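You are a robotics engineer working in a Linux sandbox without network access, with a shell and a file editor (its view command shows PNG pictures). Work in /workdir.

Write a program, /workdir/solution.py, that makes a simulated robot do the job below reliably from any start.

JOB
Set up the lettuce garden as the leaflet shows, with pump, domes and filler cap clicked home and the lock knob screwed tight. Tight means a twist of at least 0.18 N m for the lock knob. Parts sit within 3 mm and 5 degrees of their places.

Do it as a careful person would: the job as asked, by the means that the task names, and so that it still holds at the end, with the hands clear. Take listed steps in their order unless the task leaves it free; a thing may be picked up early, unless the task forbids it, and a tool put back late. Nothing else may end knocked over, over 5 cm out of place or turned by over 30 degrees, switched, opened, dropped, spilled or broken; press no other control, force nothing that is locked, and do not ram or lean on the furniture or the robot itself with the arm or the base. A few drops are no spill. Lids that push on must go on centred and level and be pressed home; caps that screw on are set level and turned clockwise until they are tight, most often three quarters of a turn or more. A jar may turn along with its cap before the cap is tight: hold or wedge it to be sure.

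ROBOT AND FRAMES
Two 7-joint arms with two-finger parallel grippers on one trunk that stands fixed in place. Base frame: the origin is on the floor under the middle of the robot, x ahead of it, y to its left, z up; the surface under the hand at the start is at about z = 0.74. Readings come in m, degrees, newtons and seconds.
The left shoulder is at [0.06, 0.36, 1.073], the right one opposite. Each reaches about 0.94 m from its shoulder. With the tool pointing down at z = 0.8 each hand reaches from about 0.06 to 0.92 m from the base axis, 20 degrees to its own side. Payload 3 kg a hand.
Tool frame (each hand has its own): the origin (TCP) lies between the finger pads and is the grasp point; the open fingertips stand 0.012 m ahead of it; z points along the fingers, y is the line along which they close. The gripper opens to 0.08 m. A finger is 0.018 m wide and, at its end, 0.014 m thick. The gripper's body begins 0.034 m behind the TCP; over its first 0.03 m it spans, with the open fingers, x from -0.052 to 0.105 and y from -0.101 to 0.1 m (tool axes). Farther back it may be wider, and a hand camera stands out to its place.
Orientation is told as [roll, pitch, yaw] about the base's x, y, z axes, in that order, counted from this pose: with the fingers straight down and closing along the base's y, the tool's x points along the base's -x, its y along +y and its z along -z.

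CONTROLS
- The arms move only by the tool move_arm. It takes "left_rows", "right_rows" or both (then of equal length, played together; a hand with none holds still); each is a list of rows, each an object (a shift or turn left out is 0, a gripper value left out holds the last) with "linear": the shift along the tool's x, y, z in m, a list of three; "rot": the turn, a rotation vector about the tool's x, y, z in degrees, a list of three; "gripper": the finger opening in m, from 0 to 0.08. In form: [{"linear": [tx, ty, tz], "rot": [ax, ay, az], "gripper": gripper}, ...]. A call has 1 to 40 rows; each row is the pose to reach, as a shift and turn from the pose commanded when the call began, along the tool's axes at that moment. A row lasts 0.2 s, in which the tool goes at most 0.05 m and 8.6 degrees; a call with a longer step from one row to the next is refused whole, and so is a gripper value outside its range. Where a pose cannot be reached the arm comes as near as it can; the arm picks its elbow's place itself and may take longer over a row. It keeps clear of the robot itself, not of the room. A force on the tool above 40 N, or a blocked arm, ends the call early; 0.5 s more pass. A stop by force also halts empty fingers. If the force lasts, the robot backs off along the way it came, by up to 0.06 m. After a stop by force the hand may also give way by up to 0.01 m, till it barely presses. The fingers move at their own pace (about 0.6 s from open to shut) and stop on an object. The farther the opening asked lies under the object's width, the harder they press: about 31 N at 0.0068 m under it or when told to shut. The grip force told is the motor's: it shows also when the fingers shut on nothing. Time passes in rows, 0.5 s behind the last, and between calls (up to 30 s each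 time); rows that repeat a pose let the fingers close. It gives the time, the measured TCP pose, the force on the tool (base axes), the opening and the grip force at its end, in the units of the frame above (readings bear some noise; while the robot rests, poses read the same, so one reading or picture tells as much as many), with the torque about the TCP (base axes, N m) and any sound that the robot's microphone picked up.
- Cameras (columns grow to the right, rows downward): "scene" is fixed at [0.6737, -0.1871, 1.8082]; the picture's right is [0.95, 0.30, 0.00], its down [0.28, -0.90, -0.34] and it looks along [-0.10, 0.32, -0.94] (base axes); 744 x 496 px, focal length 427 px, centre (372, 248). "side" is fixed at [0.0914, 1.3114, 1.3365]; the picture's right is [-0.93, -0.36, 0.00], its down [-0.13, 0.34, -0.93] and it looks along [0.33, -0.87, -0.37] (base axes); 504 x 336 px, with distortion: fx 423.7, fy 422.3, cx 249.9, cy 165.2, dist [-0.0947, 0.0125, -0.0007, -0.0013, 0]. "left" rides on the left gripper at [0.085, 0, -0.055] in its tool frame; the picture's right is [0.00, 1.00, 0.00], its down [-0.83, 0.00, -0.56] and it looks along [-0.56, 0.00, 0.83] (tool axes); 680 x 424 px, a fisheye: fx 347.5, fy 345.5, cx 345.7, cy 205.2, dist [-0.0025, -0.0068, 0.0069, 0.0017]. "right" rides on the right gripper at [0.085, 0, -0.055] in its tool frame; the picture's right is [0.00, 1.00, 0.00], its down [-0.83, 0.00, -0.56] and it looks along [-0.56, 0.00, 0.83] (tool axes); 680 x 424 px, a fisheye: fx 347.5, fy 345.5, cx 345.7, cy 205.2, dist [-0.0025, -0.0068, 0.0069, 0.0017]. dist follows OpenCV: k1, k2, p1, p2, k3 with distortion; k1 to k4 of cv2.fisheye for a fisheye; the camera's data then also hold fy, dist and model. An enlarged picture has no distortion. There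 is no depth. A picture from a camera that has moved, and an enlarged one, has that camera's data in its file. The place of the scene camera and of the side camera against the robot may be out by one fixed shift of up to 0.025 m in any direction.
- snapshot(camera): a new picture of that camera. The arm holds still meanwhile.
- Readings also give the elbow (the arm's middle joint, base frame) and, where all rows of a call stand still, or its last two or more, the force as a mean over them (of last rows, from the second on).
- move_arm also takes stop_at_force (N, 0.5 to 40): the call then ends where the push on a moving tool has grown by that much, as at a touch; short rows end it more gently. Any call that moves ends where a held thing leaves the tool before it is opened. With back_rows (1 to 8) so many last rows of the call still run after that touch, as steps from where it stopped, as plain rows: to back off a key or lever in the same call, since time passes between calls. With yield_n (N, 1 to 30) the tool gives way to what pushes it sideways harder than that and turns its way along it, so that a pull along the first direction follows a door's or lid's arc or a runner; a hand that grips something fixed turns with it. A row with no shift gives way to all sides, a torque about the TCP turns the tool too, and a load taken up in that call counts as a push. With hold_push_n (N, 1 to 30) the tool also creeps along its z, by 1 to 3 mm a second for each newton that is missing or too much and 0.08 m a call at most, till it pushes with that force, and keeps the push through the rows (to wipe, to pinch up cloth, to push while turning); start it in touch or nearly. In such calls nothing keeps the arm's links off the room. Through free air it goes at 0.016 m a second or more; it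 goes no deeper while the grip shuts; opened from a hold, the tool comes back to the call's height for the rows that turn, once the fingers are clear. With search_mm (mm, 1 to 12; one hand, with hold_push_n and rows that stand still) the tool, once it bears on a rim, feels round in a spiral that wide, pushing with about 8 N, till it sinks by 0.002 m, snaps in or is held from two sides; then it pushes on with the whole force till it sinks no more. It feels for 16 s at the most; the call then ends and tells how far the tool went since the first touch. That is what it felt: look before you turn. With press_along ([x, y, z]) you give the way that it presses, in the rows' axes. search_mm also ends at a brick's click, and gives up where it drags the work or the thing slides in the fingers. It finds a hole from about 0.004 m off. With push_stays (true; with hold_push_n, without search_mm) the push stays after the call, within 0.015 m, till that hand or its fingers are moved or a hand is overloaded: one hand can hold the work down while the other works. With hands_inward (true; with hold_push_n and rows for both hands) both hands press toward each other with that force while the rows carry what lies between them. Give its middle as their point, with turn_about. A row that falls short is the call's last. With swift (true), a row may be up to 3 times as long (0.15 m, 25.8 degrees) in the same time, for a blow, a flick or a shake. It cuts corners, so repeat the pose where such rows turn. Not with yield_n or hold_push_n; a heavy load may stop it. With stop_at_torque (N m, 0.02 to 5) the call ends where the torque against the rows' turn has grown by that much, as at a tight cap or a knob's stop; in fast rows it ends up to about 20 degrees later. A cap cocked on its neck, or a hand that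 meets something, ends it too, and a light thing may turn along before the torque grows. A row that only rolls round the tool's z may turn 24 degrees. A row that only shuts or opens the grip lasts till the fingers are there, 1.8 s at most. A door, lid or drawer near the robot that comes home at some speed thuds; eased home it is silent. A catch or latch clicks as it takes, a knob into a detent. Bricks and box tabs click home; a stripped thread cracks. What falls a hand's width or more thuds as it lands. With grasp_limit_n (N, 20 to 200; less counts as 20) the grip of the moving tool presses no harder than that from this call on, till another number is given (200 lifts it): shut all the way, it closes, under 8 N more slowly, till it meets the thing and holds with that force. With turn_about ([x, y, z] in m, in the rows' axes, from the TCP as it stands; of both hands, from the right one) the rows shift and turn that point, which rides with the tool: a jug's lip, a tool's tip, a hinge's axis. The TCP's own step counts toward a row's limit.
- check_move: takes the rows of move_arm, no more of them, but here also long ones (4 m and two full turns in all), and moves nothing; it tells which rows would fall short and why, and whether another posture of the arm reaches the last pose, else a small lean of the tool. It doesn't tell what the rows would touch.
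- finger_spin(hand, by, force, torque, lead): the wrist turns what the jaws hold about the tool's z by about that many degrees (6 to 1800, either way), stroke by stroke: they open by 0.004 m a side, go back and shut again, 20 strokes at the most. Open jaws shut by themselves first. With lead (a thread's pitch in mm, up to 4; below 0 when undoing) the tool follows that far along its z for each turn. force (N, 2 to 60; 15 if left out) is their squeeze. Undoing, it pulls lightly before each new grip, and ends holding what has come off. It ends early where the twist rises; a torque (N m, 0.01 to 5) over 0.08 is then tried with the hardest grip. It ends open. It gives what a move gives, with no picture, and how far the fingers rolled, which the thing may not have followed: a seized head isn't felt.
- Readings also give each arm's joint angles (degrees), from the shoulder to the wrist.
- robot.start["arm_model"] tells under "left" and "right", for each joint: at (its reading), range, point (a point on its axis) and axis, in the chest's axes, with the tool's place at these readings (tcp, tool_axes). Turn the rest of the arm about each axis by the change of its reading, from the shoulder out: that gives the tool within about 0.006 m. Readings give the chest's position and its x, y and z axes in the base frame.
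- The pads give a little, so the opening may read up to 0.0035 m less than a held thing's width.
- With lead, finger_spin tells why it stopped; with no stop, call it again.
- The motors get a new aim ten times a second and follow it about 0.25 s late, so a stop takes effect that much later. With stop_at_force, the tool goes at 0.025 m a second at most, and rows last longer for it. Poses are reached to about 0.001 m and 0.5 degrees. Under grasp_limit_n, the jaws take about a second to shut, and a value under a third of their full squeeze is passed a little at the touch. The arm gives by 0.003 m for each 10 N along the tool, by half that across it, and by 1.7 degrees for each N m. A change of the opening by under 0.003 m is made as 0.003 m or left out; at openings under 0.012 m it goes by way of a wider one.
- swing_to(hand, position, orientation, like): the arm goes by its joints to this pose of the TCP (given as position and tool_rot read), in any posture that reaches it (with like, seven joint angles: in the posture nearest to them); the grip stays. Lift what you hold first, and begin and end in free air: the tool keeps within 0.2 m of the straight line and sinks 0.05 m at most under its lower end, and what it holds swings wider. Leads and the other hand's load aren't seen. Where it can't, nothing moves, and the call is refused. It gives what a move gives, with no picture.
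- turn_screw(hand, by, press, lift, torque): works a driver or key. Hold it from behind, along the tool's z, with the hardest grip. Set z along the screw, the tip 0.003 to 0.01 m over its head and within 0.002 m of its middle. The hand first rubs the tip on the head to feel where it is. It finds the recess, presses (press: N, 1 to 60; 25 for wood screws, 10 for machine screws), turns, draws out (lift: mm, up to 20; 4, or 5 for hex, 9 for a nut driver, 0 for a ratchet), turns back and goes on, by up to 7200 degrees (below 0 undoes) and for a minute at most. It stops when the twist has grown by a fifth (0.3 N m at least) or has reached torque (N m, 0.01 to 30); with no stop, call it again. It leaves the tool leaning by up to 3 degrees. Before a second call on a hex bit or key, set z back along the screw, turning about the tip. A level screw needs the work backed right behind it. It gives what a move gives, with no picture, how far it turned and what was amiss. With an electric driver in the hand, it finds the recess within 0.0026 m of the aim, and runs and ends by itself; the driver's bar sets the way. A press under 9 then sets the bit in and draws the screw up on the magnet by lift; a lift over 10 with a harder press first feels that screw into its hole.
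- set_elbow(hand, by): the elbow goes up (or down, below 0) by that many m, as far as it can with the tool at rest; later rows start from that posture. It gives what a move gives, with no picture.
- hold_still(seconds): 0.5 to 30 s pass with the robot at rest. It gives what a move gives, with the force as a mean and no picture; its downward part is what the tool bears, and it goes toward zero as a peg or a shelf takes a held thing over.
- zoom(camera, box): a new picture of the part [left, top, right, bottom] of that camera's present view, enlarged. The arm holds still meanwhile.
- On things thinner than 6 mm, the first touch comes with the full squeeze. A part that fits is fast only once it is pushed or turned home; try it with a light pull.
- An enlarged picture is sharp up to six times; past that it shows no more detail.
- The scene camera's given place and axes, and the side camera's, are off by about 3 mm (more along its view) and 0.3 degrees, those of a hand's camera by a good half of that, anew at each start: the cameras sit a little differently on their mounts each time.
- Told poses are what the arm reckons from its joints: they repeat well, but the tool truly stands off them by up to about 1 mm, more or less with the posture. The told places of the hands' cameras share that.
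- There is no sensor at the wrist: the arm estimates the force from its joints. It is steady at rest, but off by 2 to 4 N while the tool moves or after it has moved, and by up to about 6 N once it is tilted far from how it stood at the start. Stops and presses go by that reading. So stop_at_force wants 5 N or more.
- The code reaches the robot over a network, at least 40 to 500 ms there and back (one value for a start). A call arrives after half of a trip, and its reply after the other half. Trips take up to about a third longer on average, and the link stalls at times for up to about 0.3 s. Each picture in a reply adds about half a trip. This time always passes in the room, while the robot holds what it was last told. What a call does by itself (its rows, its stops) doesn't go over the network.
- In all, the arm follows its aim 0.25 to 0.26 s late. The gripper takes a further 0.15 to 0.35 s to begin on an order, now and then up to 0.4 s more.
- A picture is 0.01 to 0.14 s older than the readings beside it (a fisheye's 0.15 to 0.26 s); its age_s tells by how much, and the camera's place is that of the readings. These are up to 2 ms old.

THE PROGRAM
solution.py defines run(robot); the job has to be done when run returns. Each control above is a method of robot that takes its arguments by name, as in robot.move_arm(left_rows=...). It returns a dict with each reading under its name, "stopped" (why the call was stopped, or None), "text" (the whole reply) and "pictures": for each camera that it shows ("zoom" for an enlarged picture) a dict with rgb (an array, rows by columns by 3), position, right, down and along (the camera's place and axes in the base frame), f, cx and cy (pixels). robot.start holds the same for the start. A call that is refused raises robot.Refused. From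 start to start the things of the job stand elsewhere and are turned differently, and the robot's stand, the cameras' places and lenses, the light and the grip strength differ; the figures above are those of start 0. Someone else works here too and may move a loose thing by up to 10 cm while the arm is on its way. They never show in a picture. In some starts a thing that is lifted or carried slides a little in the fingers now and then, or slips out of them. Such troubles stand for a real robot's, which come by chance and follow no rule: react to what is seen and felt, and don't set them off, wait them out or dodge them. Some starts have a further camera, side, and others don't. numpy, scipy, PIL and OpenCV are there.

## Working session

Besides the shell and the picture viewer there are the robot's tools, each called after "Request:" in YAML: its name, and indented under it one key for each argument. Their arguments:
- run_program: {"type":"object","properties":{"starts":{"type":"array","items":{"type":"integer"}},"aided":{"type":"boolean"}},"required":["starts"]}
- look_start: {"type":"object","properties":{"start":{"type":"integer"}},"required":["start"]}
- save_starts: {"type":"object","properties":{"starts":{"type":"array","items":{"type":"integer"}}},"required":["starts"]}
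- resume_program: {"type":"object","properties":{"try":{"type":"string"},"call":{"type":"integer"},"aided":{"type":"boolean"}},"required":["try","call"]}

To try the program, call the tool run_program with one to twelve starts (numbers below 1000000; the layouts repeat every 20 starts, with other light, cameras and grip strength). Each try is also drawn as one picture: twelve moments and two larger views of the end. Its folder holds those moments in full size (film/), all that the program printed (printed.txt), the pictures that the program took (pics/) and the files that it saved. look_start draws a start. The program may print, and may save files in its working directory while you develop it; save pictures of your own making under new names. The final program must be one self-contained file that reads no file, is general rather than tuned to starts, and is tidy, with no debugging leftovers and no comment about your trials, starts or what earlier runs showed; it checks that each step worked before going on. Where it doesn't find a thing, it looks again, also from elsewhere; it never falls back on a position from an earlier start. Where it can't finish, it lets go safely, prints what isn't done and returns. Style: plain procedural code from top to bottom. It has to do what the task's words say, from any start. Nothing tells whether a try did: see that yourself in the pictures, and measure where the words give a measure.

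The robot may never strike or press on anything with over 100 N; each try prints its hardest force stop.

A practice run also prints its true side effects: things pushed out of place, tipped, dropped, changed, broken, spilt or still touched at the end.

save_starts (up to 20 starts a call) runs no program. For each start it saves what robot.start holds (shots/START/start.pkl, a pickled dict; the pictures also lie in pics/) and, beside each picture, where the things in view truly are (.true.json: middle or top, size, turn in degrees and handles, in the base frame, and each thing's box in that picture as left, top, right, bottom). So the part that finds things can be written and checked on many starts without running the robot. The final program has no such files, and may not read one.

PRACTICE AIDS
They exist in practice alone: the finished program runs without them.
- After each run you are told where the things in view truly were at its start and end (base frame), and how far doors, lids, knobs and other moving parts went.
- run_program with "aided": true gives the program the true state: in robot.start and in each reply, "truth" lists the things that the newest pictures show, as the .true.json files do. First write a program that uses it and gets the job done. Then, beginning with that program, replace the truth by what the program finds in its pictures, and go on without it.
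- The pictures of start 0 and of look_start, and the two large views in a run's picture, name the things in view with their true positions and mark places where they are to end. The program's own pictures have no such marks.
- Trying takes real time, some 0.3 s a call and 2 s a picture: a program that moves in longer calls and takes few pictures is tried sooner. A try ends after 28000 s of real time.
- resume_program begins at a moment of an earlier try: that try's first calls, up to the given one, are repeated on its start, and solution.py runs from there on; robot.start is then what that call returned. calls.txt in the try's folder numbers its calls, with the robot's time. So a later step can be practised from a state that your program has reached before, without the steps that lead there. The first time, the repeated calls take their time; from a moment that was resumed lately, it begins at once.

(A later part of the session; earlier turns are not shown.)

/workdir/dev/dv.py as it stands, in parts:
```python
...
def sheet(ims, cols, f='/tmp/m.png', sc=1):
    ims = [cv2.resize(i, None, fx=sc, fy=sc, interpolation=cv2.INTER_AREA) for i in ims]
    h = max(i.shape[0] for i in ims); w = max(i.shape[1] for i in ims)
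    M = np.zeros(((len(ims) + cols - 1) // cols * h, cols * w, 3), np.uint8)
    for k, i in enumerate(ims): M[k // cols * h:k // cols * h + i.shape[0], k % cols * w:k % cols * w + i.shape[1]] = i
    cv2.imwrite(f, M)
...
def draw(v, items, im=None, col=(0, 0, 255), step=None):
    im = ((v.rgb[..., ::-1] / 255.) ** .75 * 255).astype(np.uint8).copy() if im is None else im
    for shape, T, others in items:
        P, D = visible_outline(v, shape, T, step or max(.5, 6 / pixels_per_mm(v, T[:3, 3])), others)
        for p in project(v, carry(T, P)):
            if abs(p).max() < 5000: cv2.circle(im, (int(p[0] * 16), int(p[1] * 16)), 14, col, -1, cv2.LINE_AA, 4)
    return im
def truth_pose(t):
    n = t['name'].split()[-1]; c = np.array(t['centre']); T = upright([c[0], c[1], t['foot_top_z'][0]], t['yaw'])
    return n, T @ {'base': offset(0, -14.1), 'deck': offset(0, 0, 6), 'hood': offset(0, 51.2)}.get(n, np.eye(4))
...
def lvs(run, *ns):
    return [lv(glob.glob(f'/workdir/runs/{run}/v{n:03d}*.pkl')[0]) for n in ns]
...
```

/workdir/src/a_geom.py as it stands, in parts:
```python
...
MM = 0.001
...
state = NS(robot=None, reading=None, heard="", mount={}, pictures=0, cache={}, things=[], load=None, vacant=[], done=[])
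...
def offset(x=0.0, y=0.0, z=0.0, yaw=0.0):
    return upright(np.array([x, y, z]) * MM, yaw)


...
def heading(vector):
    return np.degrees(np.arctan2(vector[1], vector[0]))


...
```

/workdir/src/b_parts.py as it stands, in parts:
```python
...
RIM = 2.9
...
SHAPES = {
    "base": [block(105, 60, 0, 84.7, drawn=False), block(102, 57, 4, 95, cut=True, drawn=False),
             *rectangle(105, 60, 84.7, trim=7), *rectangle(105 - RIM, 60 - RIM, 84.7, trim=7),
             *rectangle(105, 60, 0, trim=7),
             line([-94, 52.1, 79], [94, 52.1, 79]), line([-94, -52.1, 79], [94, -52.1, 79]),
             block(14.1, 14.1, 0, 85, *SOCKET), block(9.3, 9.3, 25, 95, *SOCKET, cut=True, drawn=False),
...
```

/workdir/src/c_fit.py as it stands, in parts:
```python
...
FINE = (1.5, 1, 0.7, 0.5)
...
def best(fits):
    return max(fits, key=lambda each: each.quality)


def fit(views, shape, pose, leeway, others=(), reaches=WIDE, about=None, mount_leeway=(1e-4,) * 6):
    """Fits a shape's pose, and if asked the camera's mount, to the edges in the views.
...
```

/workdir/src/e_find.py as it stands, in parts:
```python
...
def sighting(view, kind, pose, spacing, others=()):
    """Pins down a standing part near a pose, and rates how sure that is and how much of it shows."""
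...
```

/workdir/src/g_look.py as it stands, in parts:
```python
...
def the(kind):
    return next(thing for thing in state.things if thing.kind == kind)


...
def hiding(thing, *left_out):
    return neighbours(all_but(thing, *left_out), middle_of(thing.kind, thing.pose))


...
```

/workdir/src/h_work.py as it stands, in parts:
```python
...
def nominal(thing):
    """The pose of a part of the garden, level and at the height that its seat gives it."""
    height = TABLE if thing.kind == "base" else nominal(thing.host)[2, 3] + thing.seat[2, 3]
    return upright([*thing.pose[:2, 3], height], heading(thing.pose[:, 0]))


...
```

```bash
cd /workdir; for s in 77 82 85 87 88 89; do echo == $s; grep -v '^   \.' runs/025_start$s/log.txt | grep -E 'pinned|host|hold|tipped|levelled|lying|placed|TROUBLE|gripped' | cut -c1-170; done
```

```text
== 77
#79 v20 c63 pinned base 0.618 [-0.78  1.83 -0.76] err [-0.6  0.3 -0.8] yaw 0 tilt 0
#89 v22 c64 gripped deck 0.0437 [-0.17  0.28  0.58]
#94 v23 c65 hold kept deck 0.931 0.932 [ 0.22  0.17 -0.31] [ 0.34 -0.02 -0.01] err [ 0.2 -0.  -0.1] yaw 0 tilt 0
#96 v24 c65 host base 0.798 [ 0.16 -0.06 -0.5 ] 0.0049 err [-0.5  0.3 -0.5] yaw 0 tilt 0
#99 v25 c65 hold kept deck 0.934 0.935 [ 0.01 -0.01  0.  ] [ 0.02 -0.02 -0.01] err [-0.4  0.5  0.1] yaw 0 tilt 0
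#101 v26 c65 host base 0.649 [ 0.31 -0.24 -0.16] 0.00165 err [-0.1  0.  -0.2] yaw 0 tilt 0
#104 v26 c65 tipped None [-0.28  0.03 -0.5 ]
#106 v26 c65 levelled None [ 1.34 -0.79  0.88]
#109 v27 c66 hold kept deck 0.801 0.868 [ 0.02  0.07 -0.16] [ 0.24 -0.28  0.08] err [-0.7 -0.2 -0.6] yaw 0 tilt 0
#109 v27 c66 lying [ 3.19 -1.83 -0.62] 0.206
#115 v29 c67 placed deck 0.88 [ 3.46 -1.63 -0.32] 0.181 False err [-3.8  1.6 -0.2] yaw 0 tilt 0
== 82
#79 v20 c63 pinned base 0.76 [-0.75 -0.51 -0.12] err [-0.2  0.1 -0.1] yaw 0 tilt 0
#89 v22 c64 gripped deck 0.0437 [-0.38  0.36  0.69]
#94 v23 c65 hold kept deck 0.896 0.899 [ 0.81  0.05 -0.33] [-0.1  -0.17 -0.04] err [ 0.1 -0.1  1.7] yaw 0 tilt 0
#96 v24 c65 host base 0.724 [0.28 0.15 0.34] 0.00656 err [0.1 0.2 0.3] yaw 0 tilt 0
#99 v25 c65 hold kept deck 0.897 0.9 [0.01 0.02 0.02] [0.02 0.02 0.02] err [-0.4 -0.5  1.6] yaw 0 tilt 0
#101 v26 c65 host base 0.816 [-0.55 -0.28  0.17] 0.0264 err [-0.4 -0.1  0.2] yaw 0 tilt 0
#104 v26 c65 tipped None [ 0.28 -0.22 -0.05]
#106 v26 c65 levelled None [0.3956, -0.0991, 0.7526]
#109 v27 c66 hold kept deck 0.875 0.876 [ 0.5   0.14 -0.4 ] [ 0.65 -0.21  0.15] err [-0.2 -0.4  0.9] yaw 0 tilt 0
#109 v27 c66 lying [1.99 1.24 0.35] 0.233
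#115 v29 c67 placed deck 0.728 [2.03 1.65 0.66] 0.236 False err [-2.2 -2.1  0.2] yaw 0 tilt 0
== 85
#79 v20 c57 pinned base 0.546 [4.76 1.74 0.49] err [3.7 0.1 0.5] yaw -0 tilt 0
#89 v22 c58 gripped deck 0.0436 [ 0.68 -0.13  0.43]
#94 v23 c59 hold kept deck 0.91 0.91 [-0.01 -0.04 -0.48] [ 0.01  0.03 -0.07] err [0.8 0.4 1.2] yaw -0 tilt 0
#96 v24 c59 host base 0.589 [0.01 0.01 0.11] 0.00132 err [3.7 0.1 0.1] yaw -0 tilt 0
#99 v25 c59 hold kept deck 0.914 0.914 [-0.03  0.    0.03] [ 0.01 -0.08 -0.01] err [0.4 0.1 0.6] yaw 0 tilt 0
#101 v26 c59 host base 0.481 [ 0.25  0.14 -0.05] 0.0062 err [ 3.9  0.2 -0.1] yaw -0 tilt 0
#104 v26 c60 tipped stopped in row 7 (left hand): the force on the tool changed by as much as was asked; the commanded pose now lies on the row's line, as far along as th
#104 v26 c60 TROUBLE deck the deck caught on the rim
#110 v27 c60 hold kept deck 0.948 0.948 [ 0.06 -0.01 -0.  ] [-0.04  0.07 -0.  ] err [0.5 0.7 0.8] yaw -0 tilt 0
#127 v30 c63 pinned base 0.542 [ 0.01 -0.14  0.29] err [4.  0.1 0.3] yaw -0 tilt 0
#137 v32 c63 gripped deck 0.0436 [-0.38 -0.12 -0.38]
#142 v33 c64 hold kept deck 0.928 0.932 [-0.03 -0.04  0.38] [-0.    0.04  0.02] err [-0.  -0.3  1.4] yaw -0 tilt 0
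#144 v34 c64 host base 0.481 [-0.56 -0.08  0.26] 0.0103 err [3.4 0.  0.3] yaw -0 tilt 0
#147 v35 c65 hold kept deck 0.926 0.926 [0.01 0.   0.01] [ 0.01 -0.09 -0.01] err [0.8 0.5 0.8] yaw -0 tilt 0
#149 v36 c65 host base 0.516 [ 0.3   0.53 -0.01] 0.00103 err [ 3.7  0.5 -0. ] yaw -0 tilt 0
#152 v36 c65 tipped None [ 0.61 -0.84  3.56]
#152 v36 c65 TROUBLE deck the deck caught on the rim
#158 v37 c66 hold kept deck 0.95 0.951 [ 0.03 -0.02  0.02] [-0.04  0.09  0.  ] err [0.8 0.1 1.2] yaw -0 tilt 0
#175 v40 c68 pinned base 0.561 [-3.   -0.27  0.41] err [0.7 0.3 0.4] yaw -0 tilt 0
#185 v42 c69 gripped deck 0.0436 [0.57 0.55 0.11]
#190 v43 c70 hold kept deck 0.915 0.916 [-1.05 -0.03  0.26] [ 0.03  0.1  -0.29] err [0.9 0.6 1.2] yaw -0 tilt 0
#192 v44 c70 host base 0.651 [ 0.06 -0.16  0.26] 0.00295 err [0.8 0.1 0.3] yaw -0 tilt 0
#195 v45 c70 hold kept deck 0.937 0.938 [-0.01 -0.    0.  ] [ 0.02 -0.09 -0.01] err [0.5 0.6 0.9] yaw -0 tilt 0
#197 v46 c70 host base 0.635 [0.08 0.39 0.09] 0.00613 err [0.8 0.5 0.1] yaw -0 tilt 0
#200 v46 c70 tipped None [ 0.54  0.31 -0.08]
#202 v46 c70 levelled stopped in row 4 (left hand): the force on the tool changed by as much as was asked; the commanded pose now lies on the row's line, as far along as 
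#205 v47 c71 hold kept deck 0.831 0.831 [ 0.03 -0.02 -0.  ] [-0.04  0.11  0.02] err [0.5 0.2 5.6] yaw -0 tilt 3
#205 v47 c71 lying [ 1.64 -1.29  5.5 ] 3.31
#205 v47 c71 TROUBLE deck the deck did not come to rest on its seat
#211 v48 c72 hold kept deck 0.953 0.954 [-0.    0.    0.02] [-0.04  0.08 -0.02] err [0.5 0.4 1.8] yaw 0 tilt 1
#228 v51 c74 pinned base 0.578 [ 0.65 -0.94  0.44] err [ 0.5 -0.5  0.4] yaw -0 tilt 0
#238 v53 c75 gripped deck 0.0436 [ 0.12  0.04 -0.93]
#243 v54 c76 hold kept deck 0.915 0.917 [-0.35 -0.04  0.34] [ 0.1   0.22 -0.18] err [ 0.1 -0.1  0.6] yaw 0 tilt 0
#245 v55 c76 host base 0.743 [-0.06 -0.11  0.08] 0.0106 err [ 0.4 -0.6  0.1] yaw -0 tilt 0
#248 v56 c76 hold kept deck 0.933 0.936 [ 0.02 -0.01 -0.02] [ 0.01 -0.08 -0.02] err [0.1 0.7 1.6] yaw -0 tilt 0
#250 v57 c76 host base 0.624 [-0.01  0.38  0.22] 0.00344 err [ 0.4 -0.2  0.2] yaw -0 tilt 0
#253 v57 c76 tipped None [ 0.21 -0.25  0.55]
#255 v57 c76 levelled stopped in row 12 (left hand): the force on the tool changed by as much as was asked; the commanded pose now lies on the row's line, as far along as
#258 v58 c77 hold kept deck 0.697 0.78 [ 0.13 -0.02 -0.1 ] [ 0.    0.12 -0.  ] err [0.7 0.  0.7] yaw 0 tilt 0
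#258 v58 c77 lying [ 1.23 -1.8   0.39] 0.11
#264 v60 c78 placed deck 0.887 [ 1.67 -1.7   0.56] 0.134 False err [-0.7  1.8  0.2] yaw -0 tilt 0
== 87
#79 v20 c59 pinned base 0.792 [-0.21  0.9  -0.28] err [ 0.2 -0.2 -0.3] yaw -0 tilt 0
#89 v22 c60 gripped deck 0.0438 [ 0.2  -0.29  0.07]
#94 v23 c60 hold kept deck 0.91 0.911 [ 0.01  0.17 -0.27] [ 0.22 -0.13 -0.07] err [-0.5 -0.7  0.8] yaw -1 tilt 0
#96 v24 c60 host base 0.87 [-0.2  -0.14  0.2 ] 0.00243 err [ 0.  -0.3  0.2] yaw -0 tilt 0
#99 v25 c61 hold kept deck 0.935 0.937 [-0.   -0.02  0.01] [ 0.01 -0.06 -0.01] err [-0.3 -0.1  0.4] yaw -0 tilt 0
#101 v26 c61 host base 0.599 [-0.22  0.32  0.03] 0.0226 err [-0.2  0.   0. ] yaw -0 tilt 0
#104 v26 c61 tipped None [-0.47 -0.34 -0.62]
#106 v26 c61 levelled None [0.25 0.34 0.67]
#109 v27 c62 hold kept deck 0.825 0.827 [ 0.02 -0.   -0.03] [-0.24 -0.34  0.1 ] err [-0.9 -0.   0.6] yaw 0 tilt 0
#109 v27 c62 lying [ 1.44 -0.98  0.57] 0.113
#115 v29 c63 placed deck 0.786 [ 1.55 -1.12  0.71] 0.0384 False err [-1.2  1.   0. ] yaw 1 tilt 0
== 88
#79 v20 c56 pinned base 0.818 [2.33 2.31 0.84] err [ 1.1 -0.5  0.8] yaw 1 tilt 0
#89 v22 c57 gripped deck 0.0437 [ 0.59 -0.16 -0.09]
#94 v23 c58 hold kept deck 0.857 0.86 [-0.02  0.13 -0.05] [-0.03 -0.07 -0.47] err [2.1 1.  2.4] yaw -0 tilt 0
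#96 v24 c58 host base 0.581 [ 0.26 -0.32  0.24] 0.00256 err [ 1.3 -0.8  0.2] yaw 0 tilt 0
#99 v25 c58 hold kept deck 0.883 0.885 [0.02 0.02 0.05] [0.   0.01 0.01] err [1.5 0.2 1.5] yaw 0 tilt 0
#101 v26 c58 host base 0.538 [0.38 0.49 0.12] 0.0135 err [ 1.7 -0.3  0.1] yaw 0 tilt 0
#104 v26 c58 tipped None [-0.12 -0.06 -0.24]
#106 v26 c58 levelled None [-0.33  0.01  0.58]
#109 v27 c59 hold kept deck 0.694 0.691 [ 0.52 -0.06 -0.34] [-0.03 -0.04  0.01] err [1.4 0.1 1.4] yaw -0 tilt 0
#109 v27 c59 lying [-1.89  1.45  0.98] 0.183
#115 v29 c60 placed deck 0.759 [-2.49  1.31  1.37] 0.227 False err [ 3.8 -1.3  0.1] yaw 0 tilt 0
== 89
#79 v20 c57 pinned base 0.861 [-2.39 -1.    0.65] err [-0.5 -0.5  0.6] yaw -0 tilt 0
#89 v22 c57 gripped deck 0.0437 [0.65 0.13 0.37]
#94 v23 c58 hold SLID deck 0.749 0.922 [ 0.07 -0.04  2.18] [-0.16 -0.11  0.08] err [-1.2 -0.9  1.1] yaw -0 tilt 0
#96 v24 c58 host base 0.662 [-0.43 -0.2   0.23] 0.00376 err [-1.  -0.7  0.2] yaw 0 tilt 0
#99 v25 c59 hold kept deck 0.909 0.909 [-0.02  0.    0.05] [ 0.   -0.02  0.  ] err [-0.8 -1.3  1. ] yaw 0 tilt 0
#101 v26 c59 host base 0.638 [ 0.4  -0.51  0.25] 0.00529 err [-0.5 -1.2  0.3] yaw -0 tilt 0
#104 v26 c59 tipped None [-0.4   1.   -0.25]
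#106 v26 c59 levelled None [0.4706, -0.0325, 0.9573]
#109 v27 c59 hold kept deck 0.81 0.812 [ 0.37  0.09 -0.23] [-0.09 -0.18  0.17] err [-0.8 -1.7  1. ] yaw -0 tilt 0
#109 v27 c59 lying [-1.04 -0.49  0.55] 0.312
#115 v29 c60 placed deck 0.78 [-1.41 -0.61  0.88] 0.321 False err [ 0.5 -1.   0.3] yaw -0 tilt 0
```

```bash
cd /workdir; grep -E '^   \.(198|199|200|201|202|203|204|251|252|253|254|255|256) ' runs/025_start85/log.txt | cut -c1-260; echo; grep -E '^   \.(102|103|104|105|106|107|108) ' runs/025_start77/log.txt | cut -c1-260; cat /tmp/v.py
```

```text
   .198 t=365.9 move_arm {'left_rows': 1} p=[0.5278, 0.0565, 0.8711] r=[-2.4, -4.6, 179.6] F=[1.6, -0.2, 1.2] M=[-0.02, 0.1, 0.04] w=0.0436 g=38.7 E=[0.236, 0.283, 1.337] J=[17, 22, 16, 122, -8, 43, -142] STOP=None | 
   .199 t=367.8 move_arm {'left_rows': 5, 'stop_at_force': 8} p=[0.5285, 0.0556, 0.8587] r=[-2.4, -4.6, 179.1] F=[-1.8, 1.8, 2.2] M=[-0.13, -0.14, 0.13] w=0.0436 g=38.8 E=[0.2419, 0.281, 1.332] J=[17, 23, 16, 121, -9, 42, -142] STOP=None | 
   .200 t=369.9 move_arm {'left_rows': 7, 'stop_at_force': 6} p=[0.5289, 0.0566, 0.8516] r=[-2.4, -4.6, 179.6] F=[-0.6, 2.6, 1.0] M=[-0.25, -0.03, 0.2] w=0.0436 g=38.3 E=[0.2462, 0.279, 1.3289] J=[17, 24, 16, 121, -9, 41, -141] STOP=None | 
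   .201 t=372.3 move_arm {'left_rows': 8} p=[0.5309, 0.0541, 0.8516] r=[-2.4, -4.7, 179.4] F=[-3.5, 3.5, 2.0] M=[-0.24, 0.2, -0.13] w=0.0436 g=38.5 E=[0.248, 0.278, 1.328] J=[17, 24, 16, 121, -9, 41, -142] STOP=None | 
   .202 t=374.2 move_arm {'left_rows': 12, 'stop_at_force': 8} p=[0.5308, 0.0537, 0.8499] r=[-2.1, -3.7, 179.5] F=[-2.2, 4.8, -0.6] M=[-0.16, 0.02, 0.08] w=0.0436 g=39.0 E=[0.247, 0.278, 1.3279] J=[17, 24, 16, 121, -10, 40, -141] STOP=stopped in row 4 (left ha
   .203 t=376.6 move_arm {'left_rows': 8, 'hold_push_n': 8} p=[0.5309, 0.0538, 0.8469] r=[-1.2, -3.2, 179.4] F=[-5.2, 7.5, 6.1] M=[-0.72, -0.27, 0.09] w=0.0436 g=39.0 E=[0.248, 0.279, 1.328] J=[17, 24, 16, 122, -10, 38, -141] STOP=None | 
   .251 t=461.8 move_arm {'left_rows': 1} p=[0.5282, 0.0558, 0.8694] r=[-2.2, -4.5, 179.5] F=[0.8, 2.0, -1.5] M=[-0.19, 0.08, 0.08] w=0.0436 g=39.0 E=[0.2359, 0.2819, 1.3369] J=[17, 22, 16, 122, -8, 43, -142] STOP=None | 
   .252 t=463.6 move_arm {'left_rows': 5, 'stop_at_force': 8} p=[0.5297, 0.0556, 0.8575] r=[-2.7, -4.7, 179.5] F=[-0.3, 1.1, -0.9] M=[-0.08, -0.04, 0.24] w=0.0436 g=39.0 E=[0.243, 0.279, 1.331] J=[17, 24, 16, 121, -9, 42, -142] STOP=None | 
   .253 t=465.9 move_arm {'left_rows': 7, 'stop_at_force': 6} p=[0.5288, 0.0554, 0.8514] r=[-2.2, -4.5, 179.5] F=[0.3, 0.9, -0.8] M=[0.02, 0.09, 0.07] w=0.0436 g=39.6 E=[0.246, 0.279, 1.3291] J=[17, 24, 16, 121, -9, 41, -142] STOP=None | 
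   .254 t=468.2 move_arm {'left_rows': 8} p=[0.5311, 0.0534, 0.8507] r=[-2.4, -4.6, 179.6] F=[-3.6, 6.3, 0.2] M=[-0.11, -0.09, 0.08] w=0.0436 g=39.1 E=[0.248, 0.278, 1.327] J=[17, 25, 16, 120, -9, 41, -141] STOP=None | 
   .255 t=471.6 move_arm {'left_rows': 12, 'stop_at_force': 8} p=[0.5297, 0.0533, 0.8421] r=[0.1, -0.6, 179.8] F=[-1.2, 3.0, -0.1] M=[-0.09, 0.05, 0.18] w=0.0436 g=39.7 E=[0.2461, 0.279, 1.3291] J=[18, 24, 15, 124, -11, 33, -140] STOP=stopped in row 12 (left h
   .256 t=473.9 move_arm {'left_rows': 8, 'hold_push_n': 8} p=[0.5296, 0.0531, 0.8411] r=[0.2, -0.3, 179.8] F=[-7.3, 7.0, 12.6] M=[0.56, -0.02, 0.45] w=0.0436 g=39.4 E=[0.2459, 0.2778, 1.3289] J=[18, 24, 15, 125, -11, 33, -140] STOP=None | 

   .102 t=200.2 move_arm {'left_rows': 1} p=[0.4693, -0.0008, 0.8697] r=[-2.1, -4.4, -165.9] F=[-0.4, 1.4, -1.2] M=[-0.28, 0.06, 0.0] w=0.0437 g=34.0 E=[0.1969, 0.241, 1.345] J=[41, 19, 0, 125, 4, 40, -128] STOP=None | 
   .103 t=202.1 move_arm {'left_rows': 5, 'stop_at_force': 8} p=[0.4702, 0.0001, 0.8591] r=[-2.1, -4.4, -165.8] F=[0.2, 0.6, -0.3] M=[-0.13, 0.06, 0.04] w=0.0437 g=33.8 E=[0.2011, 0.2379, 1.3411] J=[41, 20, 0, 125, 4, 39, -128] STOP=None | 
   .104 t=204.9 move_arm {'left_rows': 8, 'stop_at_force': 6} p=[0.4697, -0.0004, 0.8509] r=[-2.3, -5.0, -165.8] F=[-0.3, 0.4, 0.3] M=[-0.16, -0.04, 0.09] w=0.0437 g=33.9 E=[0.2062, 0.235, 1.3369] J=[40, 22, 0, 124, 4, 39, -128] STOP=None | 
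   .105 t=207.3 move_arm {'left_rows': 8} p=[0.4726, -0.0023, 0.8509] r=[-2.4, -4.5, -165.9] F=[-5.7, 3.8, 0.5] M=[-0.28, 0.02, 0.07] w=0.0437 g=34.2 E=[0.2069, 0.233, 1.3359] J=[41, 22, 0, 124, 4, 39, -128] STOP=None | 
   .106 t=210.6 move_arm {'left_rows': 12, 'stop_at_force': 8} p=[0.473, -0.003, 0.8425] r=[0.5, 0.1, -165.9] F=[-5.1, 1.4, -0.6] M=[-0.09, -0.02, 0.04] w=0.0437 g=33.7 E=[0.2038, 0.231, 1.336] J=[42, 22, -1, 128, 1, 30, -125] STOP=None | 
   .107 t=213.2 move_arm {'left_rows': 8, 'hold_push_n': 8} p=[0.4732, -0.0031, 0.8405] r=[0.4, 0.2, -165.8] F=[-6.2, 5.8, 9.0] M=[-0.32, 0.27, -0.04] w=0.0437 g=34.9 E=[0.2049, 0.2299, 1.335] J=[42, 22, -1, 128, 1, 30, -125] STOP=None | 
exec(open('/workdir/dev/dv.py').read())
run=sys.argv[1]; kind=sys.argv[2]
ims=[]
for n in map(int,sys.argv[3:]):
    v=lv(glob.glob(f'{run}/v{n:03d}*.pkl')[0])
    items=[(SHAPES[t.kind],v.tool@v.load.hold if v.load and v.load.thing is t else t.pose,[]) for t in v.things if t.kind==kind]
    ims.append(label(draw(v,items),str(n)))
sheet(ims,min(4,len(ims)),sc=.55)
```

```bash
cd /workdir; cat dev/dv.py; cat dev/t_pin.py; OMP_NUM_THREADS=1 python /tmp/v.py runs/025_start85 base 18 19 20 24
```

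```text
"""dev helpers: loads the src modules"""
import glob, pickle, sys, os, time
for _f in sorted(glob.glob('/workdir/src/[a-z]_*.py')): exec(compile(open(_f).read(), _f, 'exec'))
np.set_printoptions(precision=2, suppress=True, linewidth=190)
def lv(f, mount=None):
    f = f.rsplit('.', 1)[0] if f[-4] == '.' else f
    v = NS(**pickle.load(open(f + '.pkl', 'rb'))); v.rgb = cv2.imread(f + '.jpg')[..., ::-1].copy()
    v.number = f
    if mount is not None: v.camera = v.tool @ mount
    return v
def oldv(f, mount):
    d = pickle.load(open(f, 'rb')); pic = d['pic']; L = d['last']
    hand = min(('left', 'right'), key=lambda h: norm(np.array(L[h + '_position']) - pic['position']))
    Rc = Rotation.from_matrix(np.array([pic['right'], pic['down'], pic['along']]).T).as_matrix()
    t = frame(L[hand + '_position'], Rc @ CAMERA[:3, :3].T)
    return NS(hand=hand, tool=t, camera=t @ mount[hand], opening=L[hand + '_grip_width'], rgb=pic['rgb'], f=pic['f'], centre=np.array([pic['cx'], pic['cy']]), name=f)
def proj(v, P):
    q = carry(inv(v.camera), P); return q[..., :2] / q[..., 2:] * v.f + v.centre
def rectify(v, O, ex, ey, xr, yr, k=8, grid=5, gamma=0.7):
    xs = np.arange(xr[0], xr[1], 1 / k); ys = np.arange(yr[1], yr[0], -1 / k)
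    P = np.array(O) + (xs[None, :, None] * np.array(ex) + ys[:, None, None] * np.array(ey)) * MM
    uv = proj(v, P).astype(np.float32)
    im = cv2.remap(((v.rgb[..., ::-1] / 255.) ** gamma * 255).astype(np.uint8), uv[..., 0], uv[..., 1], cv2.INTER_CUBIC)
    ov = im.copy()
    for x in range(int(np.ceil(xr[0] / grid)) * grid, xr[1], grid):
        u = int((x - xr[0]) * k); cv2.line(ov, (u, 0), (u, 9999), (0, 255, 255) if x else (0, 0, 255), 1)
        if x % (2 * grid) == 0: cv2.putText(im, str(x), (u + 1, 12), 0, .4, (0, 0, 255), 1, cv2.LINE_AA)
    for y in range(int(np.ceil(yr[0] / grid)) * grid, yr[1], grid):
        u = int((yr[1] - y) * k); cv2.line(ov, (0, u), (9999, u), (0, 255, 255) if y else (0, 0, 255), 1)
        if y % (2 * grid) == 0: cv2.putText(im, str(y), (0, u - 1), 0, .4, (0, 0, 255), 1, cv2.LINE_AA)
    return cv2.addWeighted(im, .75, ov, .25, 0)
def sheet(ims, cols, f='/tmp/m.png', sc=1):
    ims = [cv2.resize(i, None, fx=sc, fy=sc, interpolation=cv2.INTER_AREA) for i in ims]
    h = max(i.shape[0] for i in ims); w = max(i.shape[1] for i in ims)
    M = np.zeros(((len(ims) + cols - 1) // cols * h, cols * w, 3), np.uint8)
    for k, i in enumerate(ims): M[k // cols * h:k // cols * h + i.shape[0], k % cols * w:k % cols * w + i.shape[1]] = i
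    cv2.imwrite(f, M)
def label(im, s):
    cv2.putText(im, s, (4, 22), 0, .7, (0, 0, 255), 2, cv2.LINE_AA); return im
def draw(v, items, im=None, col=(0, 0, 255), step=None):
    im = ((v.rgb[..., ::-1] / 255.) ** .75 * 255).astype(np.uint8).copy() if im is None else im
    for shape, T, others in items:
        P, D = visible_outline(v, shape, T, step or max(.5, 6 / pixels_per_mm(v, T[:3, 3])), others)
        for p in project(v, carry(T, P)):
            if abs(p).max() < 5000: cv2.circle(im, (int(p[0] * 16), int(p[1] * 16)), 14, col, -1, cv2.LINE_AA, 4)
    return im
def truth_pose(t):
    n = t['name'].split()[-1]; c = np.array(t['centre']); T = upright([c[0], c[1], t['foot_top_z'][0]], t['yaw'])
    return n, T @ {'base': offset(0, -14.1), 'deck': offset(0, 0, 6), 'hood': offset(0, 51.2)}.get(n, np.eye(4))
def truth_all(tr):
    out = [truth_pose(t) for t in tr]
    H = [p for n, p in out if n == 'hood'][0]
    out += [('cap', H @ offset(143, -129)), ('knob', H @ offset(143, -67.5)), ('dome', H @ offset(54, -187)), ('dome', H @ offset(120, -187))]
    ds = [p for n, p in out if n == 'dome']
    if min(apart(p, H @ offset(-12, -187)) for p in ds) > 0.01: out.append(('dome', H @ offset(-12, -187)))
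    res = []
    for n, p in out:
        if not any(n == m and apart(p, q) < 0.01 for m, q in res): res.append((n, p))
    return res
def shapefit(groups, make, q, iters=(2.5,1.5,1.0,.6,.5,.5), qs=3., verbose=True):
    """groups: list of [views, pose, leeway, others]; make(q)->shape. Alternating ICP style."""
    from scipy.spatial import cKDTree
    q = np.array(q, float); n = len(q); q0 = q.copy()
    for reach in iters:
        rows = []; R = []; W = []; B = []
        for gi, g in enumerate(groups):
            for v in g[0]:
                T = g[1]; sc = pixels_per_mm(v, T[:3, 3]); st = max(.6, 5 / sc); eye = carry(inv(T), v.camera[:3, 3]) / MM
                P, D = visible_outline(v, make(q), T, st, g[3] if len(g) > 3 else ())
                ok = in_picture(v, project(v, carry(T, P))); P, D = P[ok], D[ok]
                if len(P) < 5: continue
                band = max(3, round(reach * sc)); e, nn, w = nearest_edges(v, carry(T, P), D @ T[:3, :3].T, band)
                f = lambda P, T: ((project(v, carry(T, P)) - e) * nn).sum(1)
                r = f(P, T); J = np.zeros((len(P), n + 6 * len(groups)))
                for i in range(n):
                    dq = q.copy(); dq[i] += .02; P2, D2 = outline(make(dq), eye, st)
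                    d, j = cKDTree(np.c_[P2, np.abs(D2)]).query(np.c_[P / MM, np.abs(D)])
                    J[:, i] = np.clip((f(P2[j] * MM, T) - r) / .02, -3 * sc, 3 * sc) * (d < .15)
                for i in range(6): J[:, n + 6 * gi + i] = (f(P, nudged(T, np.eye(6)[i] * .01)) - r) * 100
                k = 1 / max(1, sc / 4)
                rows.append(J * k); R.append(r * k); W.append(w); B.append(np.full(len(r), max(.8, band / 3.5) * k))
        J, r, w, b = np.vstack(rows), *map(np.concatenate, (R, W, B))
        L = np.diag(np.r_[np.ones(n) * qs, *[g[2] for g in groups]] ** -2.); dx = np.zeros(J.shape[1])
        for _ in range(8):
            k = w / (1 + ((r + J @ dx) / b) ** 2) ** 2; dx = -np.linalg.solve(J.T @ (J * k[:, None]) + L, J.T @ (k * r))
        q += dx[:n]
        for gi, g in enumerate(groups): g[1] = nudged(g[1], dx[n + 6 * gi:n + 6 * gi + 6])
    if verbose: print('q', q, '\nsd', np.sqrt(np.diag(inv(J.T @ (J * k[:, None]) + L)))[:n], 'qual', np.mean(w * (abs(r + J @ dx) < 1.5 * b)).round(2))
    return q
def lvs(run, *ns):
    return [lv(glob.glob(f'/workdir/runs/{run}/v{n:03d}*.pkl')[0]) for n in ns]
def thing_in(v, kind, i=0):
    return [t for t in v.things if t.kind == kind][i]
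def held_pose(v):
    return v.tool @ (v.load or v.held[v.hand]).hold if hasattr(v,'load') else v.tool @ v.held[v.hand].hold
def crop(v, im, P, r, size=560):
    c = project(v, np.array(P)); k = int(r * pixels_per_mm(v, np.array(P)))
    return cv2.resize(cv2.getRectSubPix(im, (2 * k, 2 * k), (float(c[0]), float(c[1]))), (size, size), interpolation=cv2.INTER_CUBIC)
exec(open('/workdir/dev/dv.py').read())
verbose = len(sys.argv) == 2
for run in sys.argv[1:]:
    fs = sorted(glob.glob(run + '/*_glance.pkl'))
    V = [v for v in map(lv, fs[12:30]) if v.things and abs(v.radius - 0.142) < .012 and norm(v.aim[:2] - thing_in(v, 'base').pose[:2, 3]) < .03]
    for views in (V[:3], V[3:6]):
        if len(views) < 3: continue
        state.things = views[0].things; base = the('base'); p0 = nominal(base)
        tp = [truth_pose(t)[1] for t in views[0].truth if 'base' in t['name']][0]
        def F(s, R=FINE): return fit(views, SHAPES['base'], s, [2, 2, .15, .03, .03, 1], hiding(base), R)
        def show(f): return '%.2f %s %.1f' % (f.quality, ((f.pose - tp)[:3, 3] / MM).round(1), heading((f.pose @ inv(tp))[:, 0]))
        t0 = time.time()
        fits = [F(frame([x * MM, y * MM, 0]) @ p0) for x in (-3, 0, 3) for y in (-3, 0, 3)]
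        if verbose: print('\n'.join(map(show, fits)))
        best = max(fits, key=lambda f: f.quality); a = show(best)
        for _ in range(1):
            again = [F(nominal(NS(kind='base', pose=best.pose @ offset(x, y)))) for x in (-2.8, 0, 2.8) for y in (-2.8, 0, 2.8)]
            best = max(again, key=lambda f: f.quality)
        print(run[-11:], 'prior', ((p0 - tp)[:3, 3] / MM).round(1), '%.1f' % heading((p0 @ inv(tp))[:, 0]), '|', a, '|', show(best), '| truth start', show(F(tp)), ' 2nd', sorted(set(round(f.quality, 2) for f in again))[-2:], '%.0fs' % (time.time() - t0))
```

View /tmp/m.png

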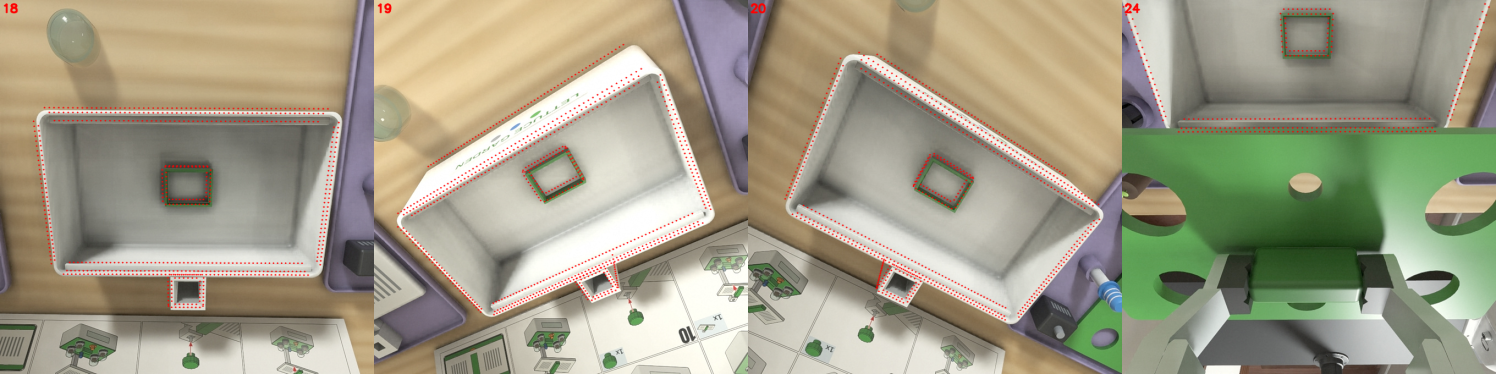

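```bash
cd /workdir; cat > /tmp/p.py <<'E'
exec(open('/workdir/dev/dv.py').read())
views=lvs('025_start85',18,19,20)
state.things = views[0].things; base = the('base')
tp = [truth_pose(t)[1] for t in views[0].truth if 'base' in t['name']][0]
leeway=[2, 2, .15, .03, .03, 1]
def show(f): return '%.2f %s %.1f' % (f.quality, ((f.pose - tp)[:3, 3] / MM).round(1), heading((f.pose @ inv(tp))[:, 0]))
found = sighting(views[0], "base", nominal(base), 2 * MM, hiding(base)); print(show(found))
found = fit(views, SHAPES["base"], found.pose, leeway, hiding(base)); print(show(found))
for _ in range(2):
    starts = [found.pose @ offset(x, y) for x in (-RIM, 0, RIM) for y in (-RIM, 0, RIM)]
    fs=[fit(views, SHAPES["base"], start, leeway, hiding(base), FINE) for start in starts]
    for f in fs: print('   ',show(f), [round(fit([v],SHAPES['base'],f.pose,[.01]*6,hiding(base),(.5,)).quality,2) for v in views])
    found=best(fs); print(show(found))
f=fit(views, SHAPES["base"], tp, leeway, hiding(base), FINE); print('truth',show(f), [round(fit([v],SHAPES['base'],f.pose,[.01]*6,hiding(base),(.5,)).quality,2) for v in views])
sheet([draw(v,[(SHAPES['base'],p,[])],step=3) for p in (found.pose,f.pose) for v in views],3,sc=.8)
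E
OMP_NUM_THREADS=1 python /tmp/p.py
```

```text
0.75 [1.1 0.3 0.5] -0.4
0.50 [0.9 0.1 0.5] -0.3
    0.20 [-2.1  2.9  1. ] -0.3 [np.float32(0.42), np.float32(0.2), np.float32(0.33)]
    0.38 [0.9 2.8 0.6] -0.2 [np.float32(0.69), np.float32(0.39), np.float32(0.6)]
    0.44 [3.7 2.8 0.6] -0.2 [np.float32(0.51), np.float32(0.44), np.float32(0.49)]
    0.28 [-2.1  0.1  0.8] -0.3 [np.float32(0.47), np.float32(0.29), np.float32(0.44)]
    0.52 [0.9 0.1 0.4] -0.3 [np.float32(0.76), np.float32(0.52), np.float32(0.72)]
    0.54 [3.7 0.1 0.5] -0.3 [np.float32(0.58), np.float32(0.54), np.float32(0.6)]
    0.17 [-2.1 -2.6  0.8] -0.4 [np.float32(0.34), np.float32(0.17), np.float32(0.32)]
    0.37 [ 0.9 -2.7  0.3] -0.3 [np.float32(0.6), np.float32(0.38), np.float32(0.55)]
    0.42 [ 3.7 -2.7  0.4] -0.3 [np.float32(0.46), np.float32(0.42), np.float32(0.46)]
0.54 [3.7 0.1 0.5] -0.3
    0.38 [0.9 2.8 0.6] -0.2 [np.float32(0.69), np.float32(0.39), np.float32(0.6)]
    0.44 [3.7 2.8 0.6] -0.2 [np.float32(0.51), np.float32(0.44), np.float32(0.49)]
    0.26 [5.6 2.9 1.1] -0.3 [np.float32(0.51), np.float32(0.26), np.float32(0.38)]
    0.51 [0.9 0.1 0.5] -0.3 [np.float32(0.77), np.float32(0.52), np.float32(0.72)]
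    0.54 [3.7 0.1 0.5] -0.3 [np.float32(0.58), np.float32(0.54), np.float32(0.6)]
    0.36 [5.7 0.1 0.8] -0.3 [np.float32(0.53), np.float32(0.36), np.float32(0.48)]
    0.36 [ 0.9 -2.7  0.3] -0.3 [np.float32(0.61), np.float32(0.37), np.float32(0.55)]
    0.42 [ 3.7 -2.7  0.4] -0.3 [np.float32(0.46), np.float32(0.42), np.float32(0.47)]
    0.25 [ 5.9 -2.7  0.6] -0.3 [np.float32(0.39), np.float32(0.25), np.float32(0.34)]
0.54 [3.7 0.1 0.5] -0.3
truth 0.49 [0.9 0.1 0.3] -0.3 [np.float32(0.74), np.float32(0.49), np.float32(0.7)]
```

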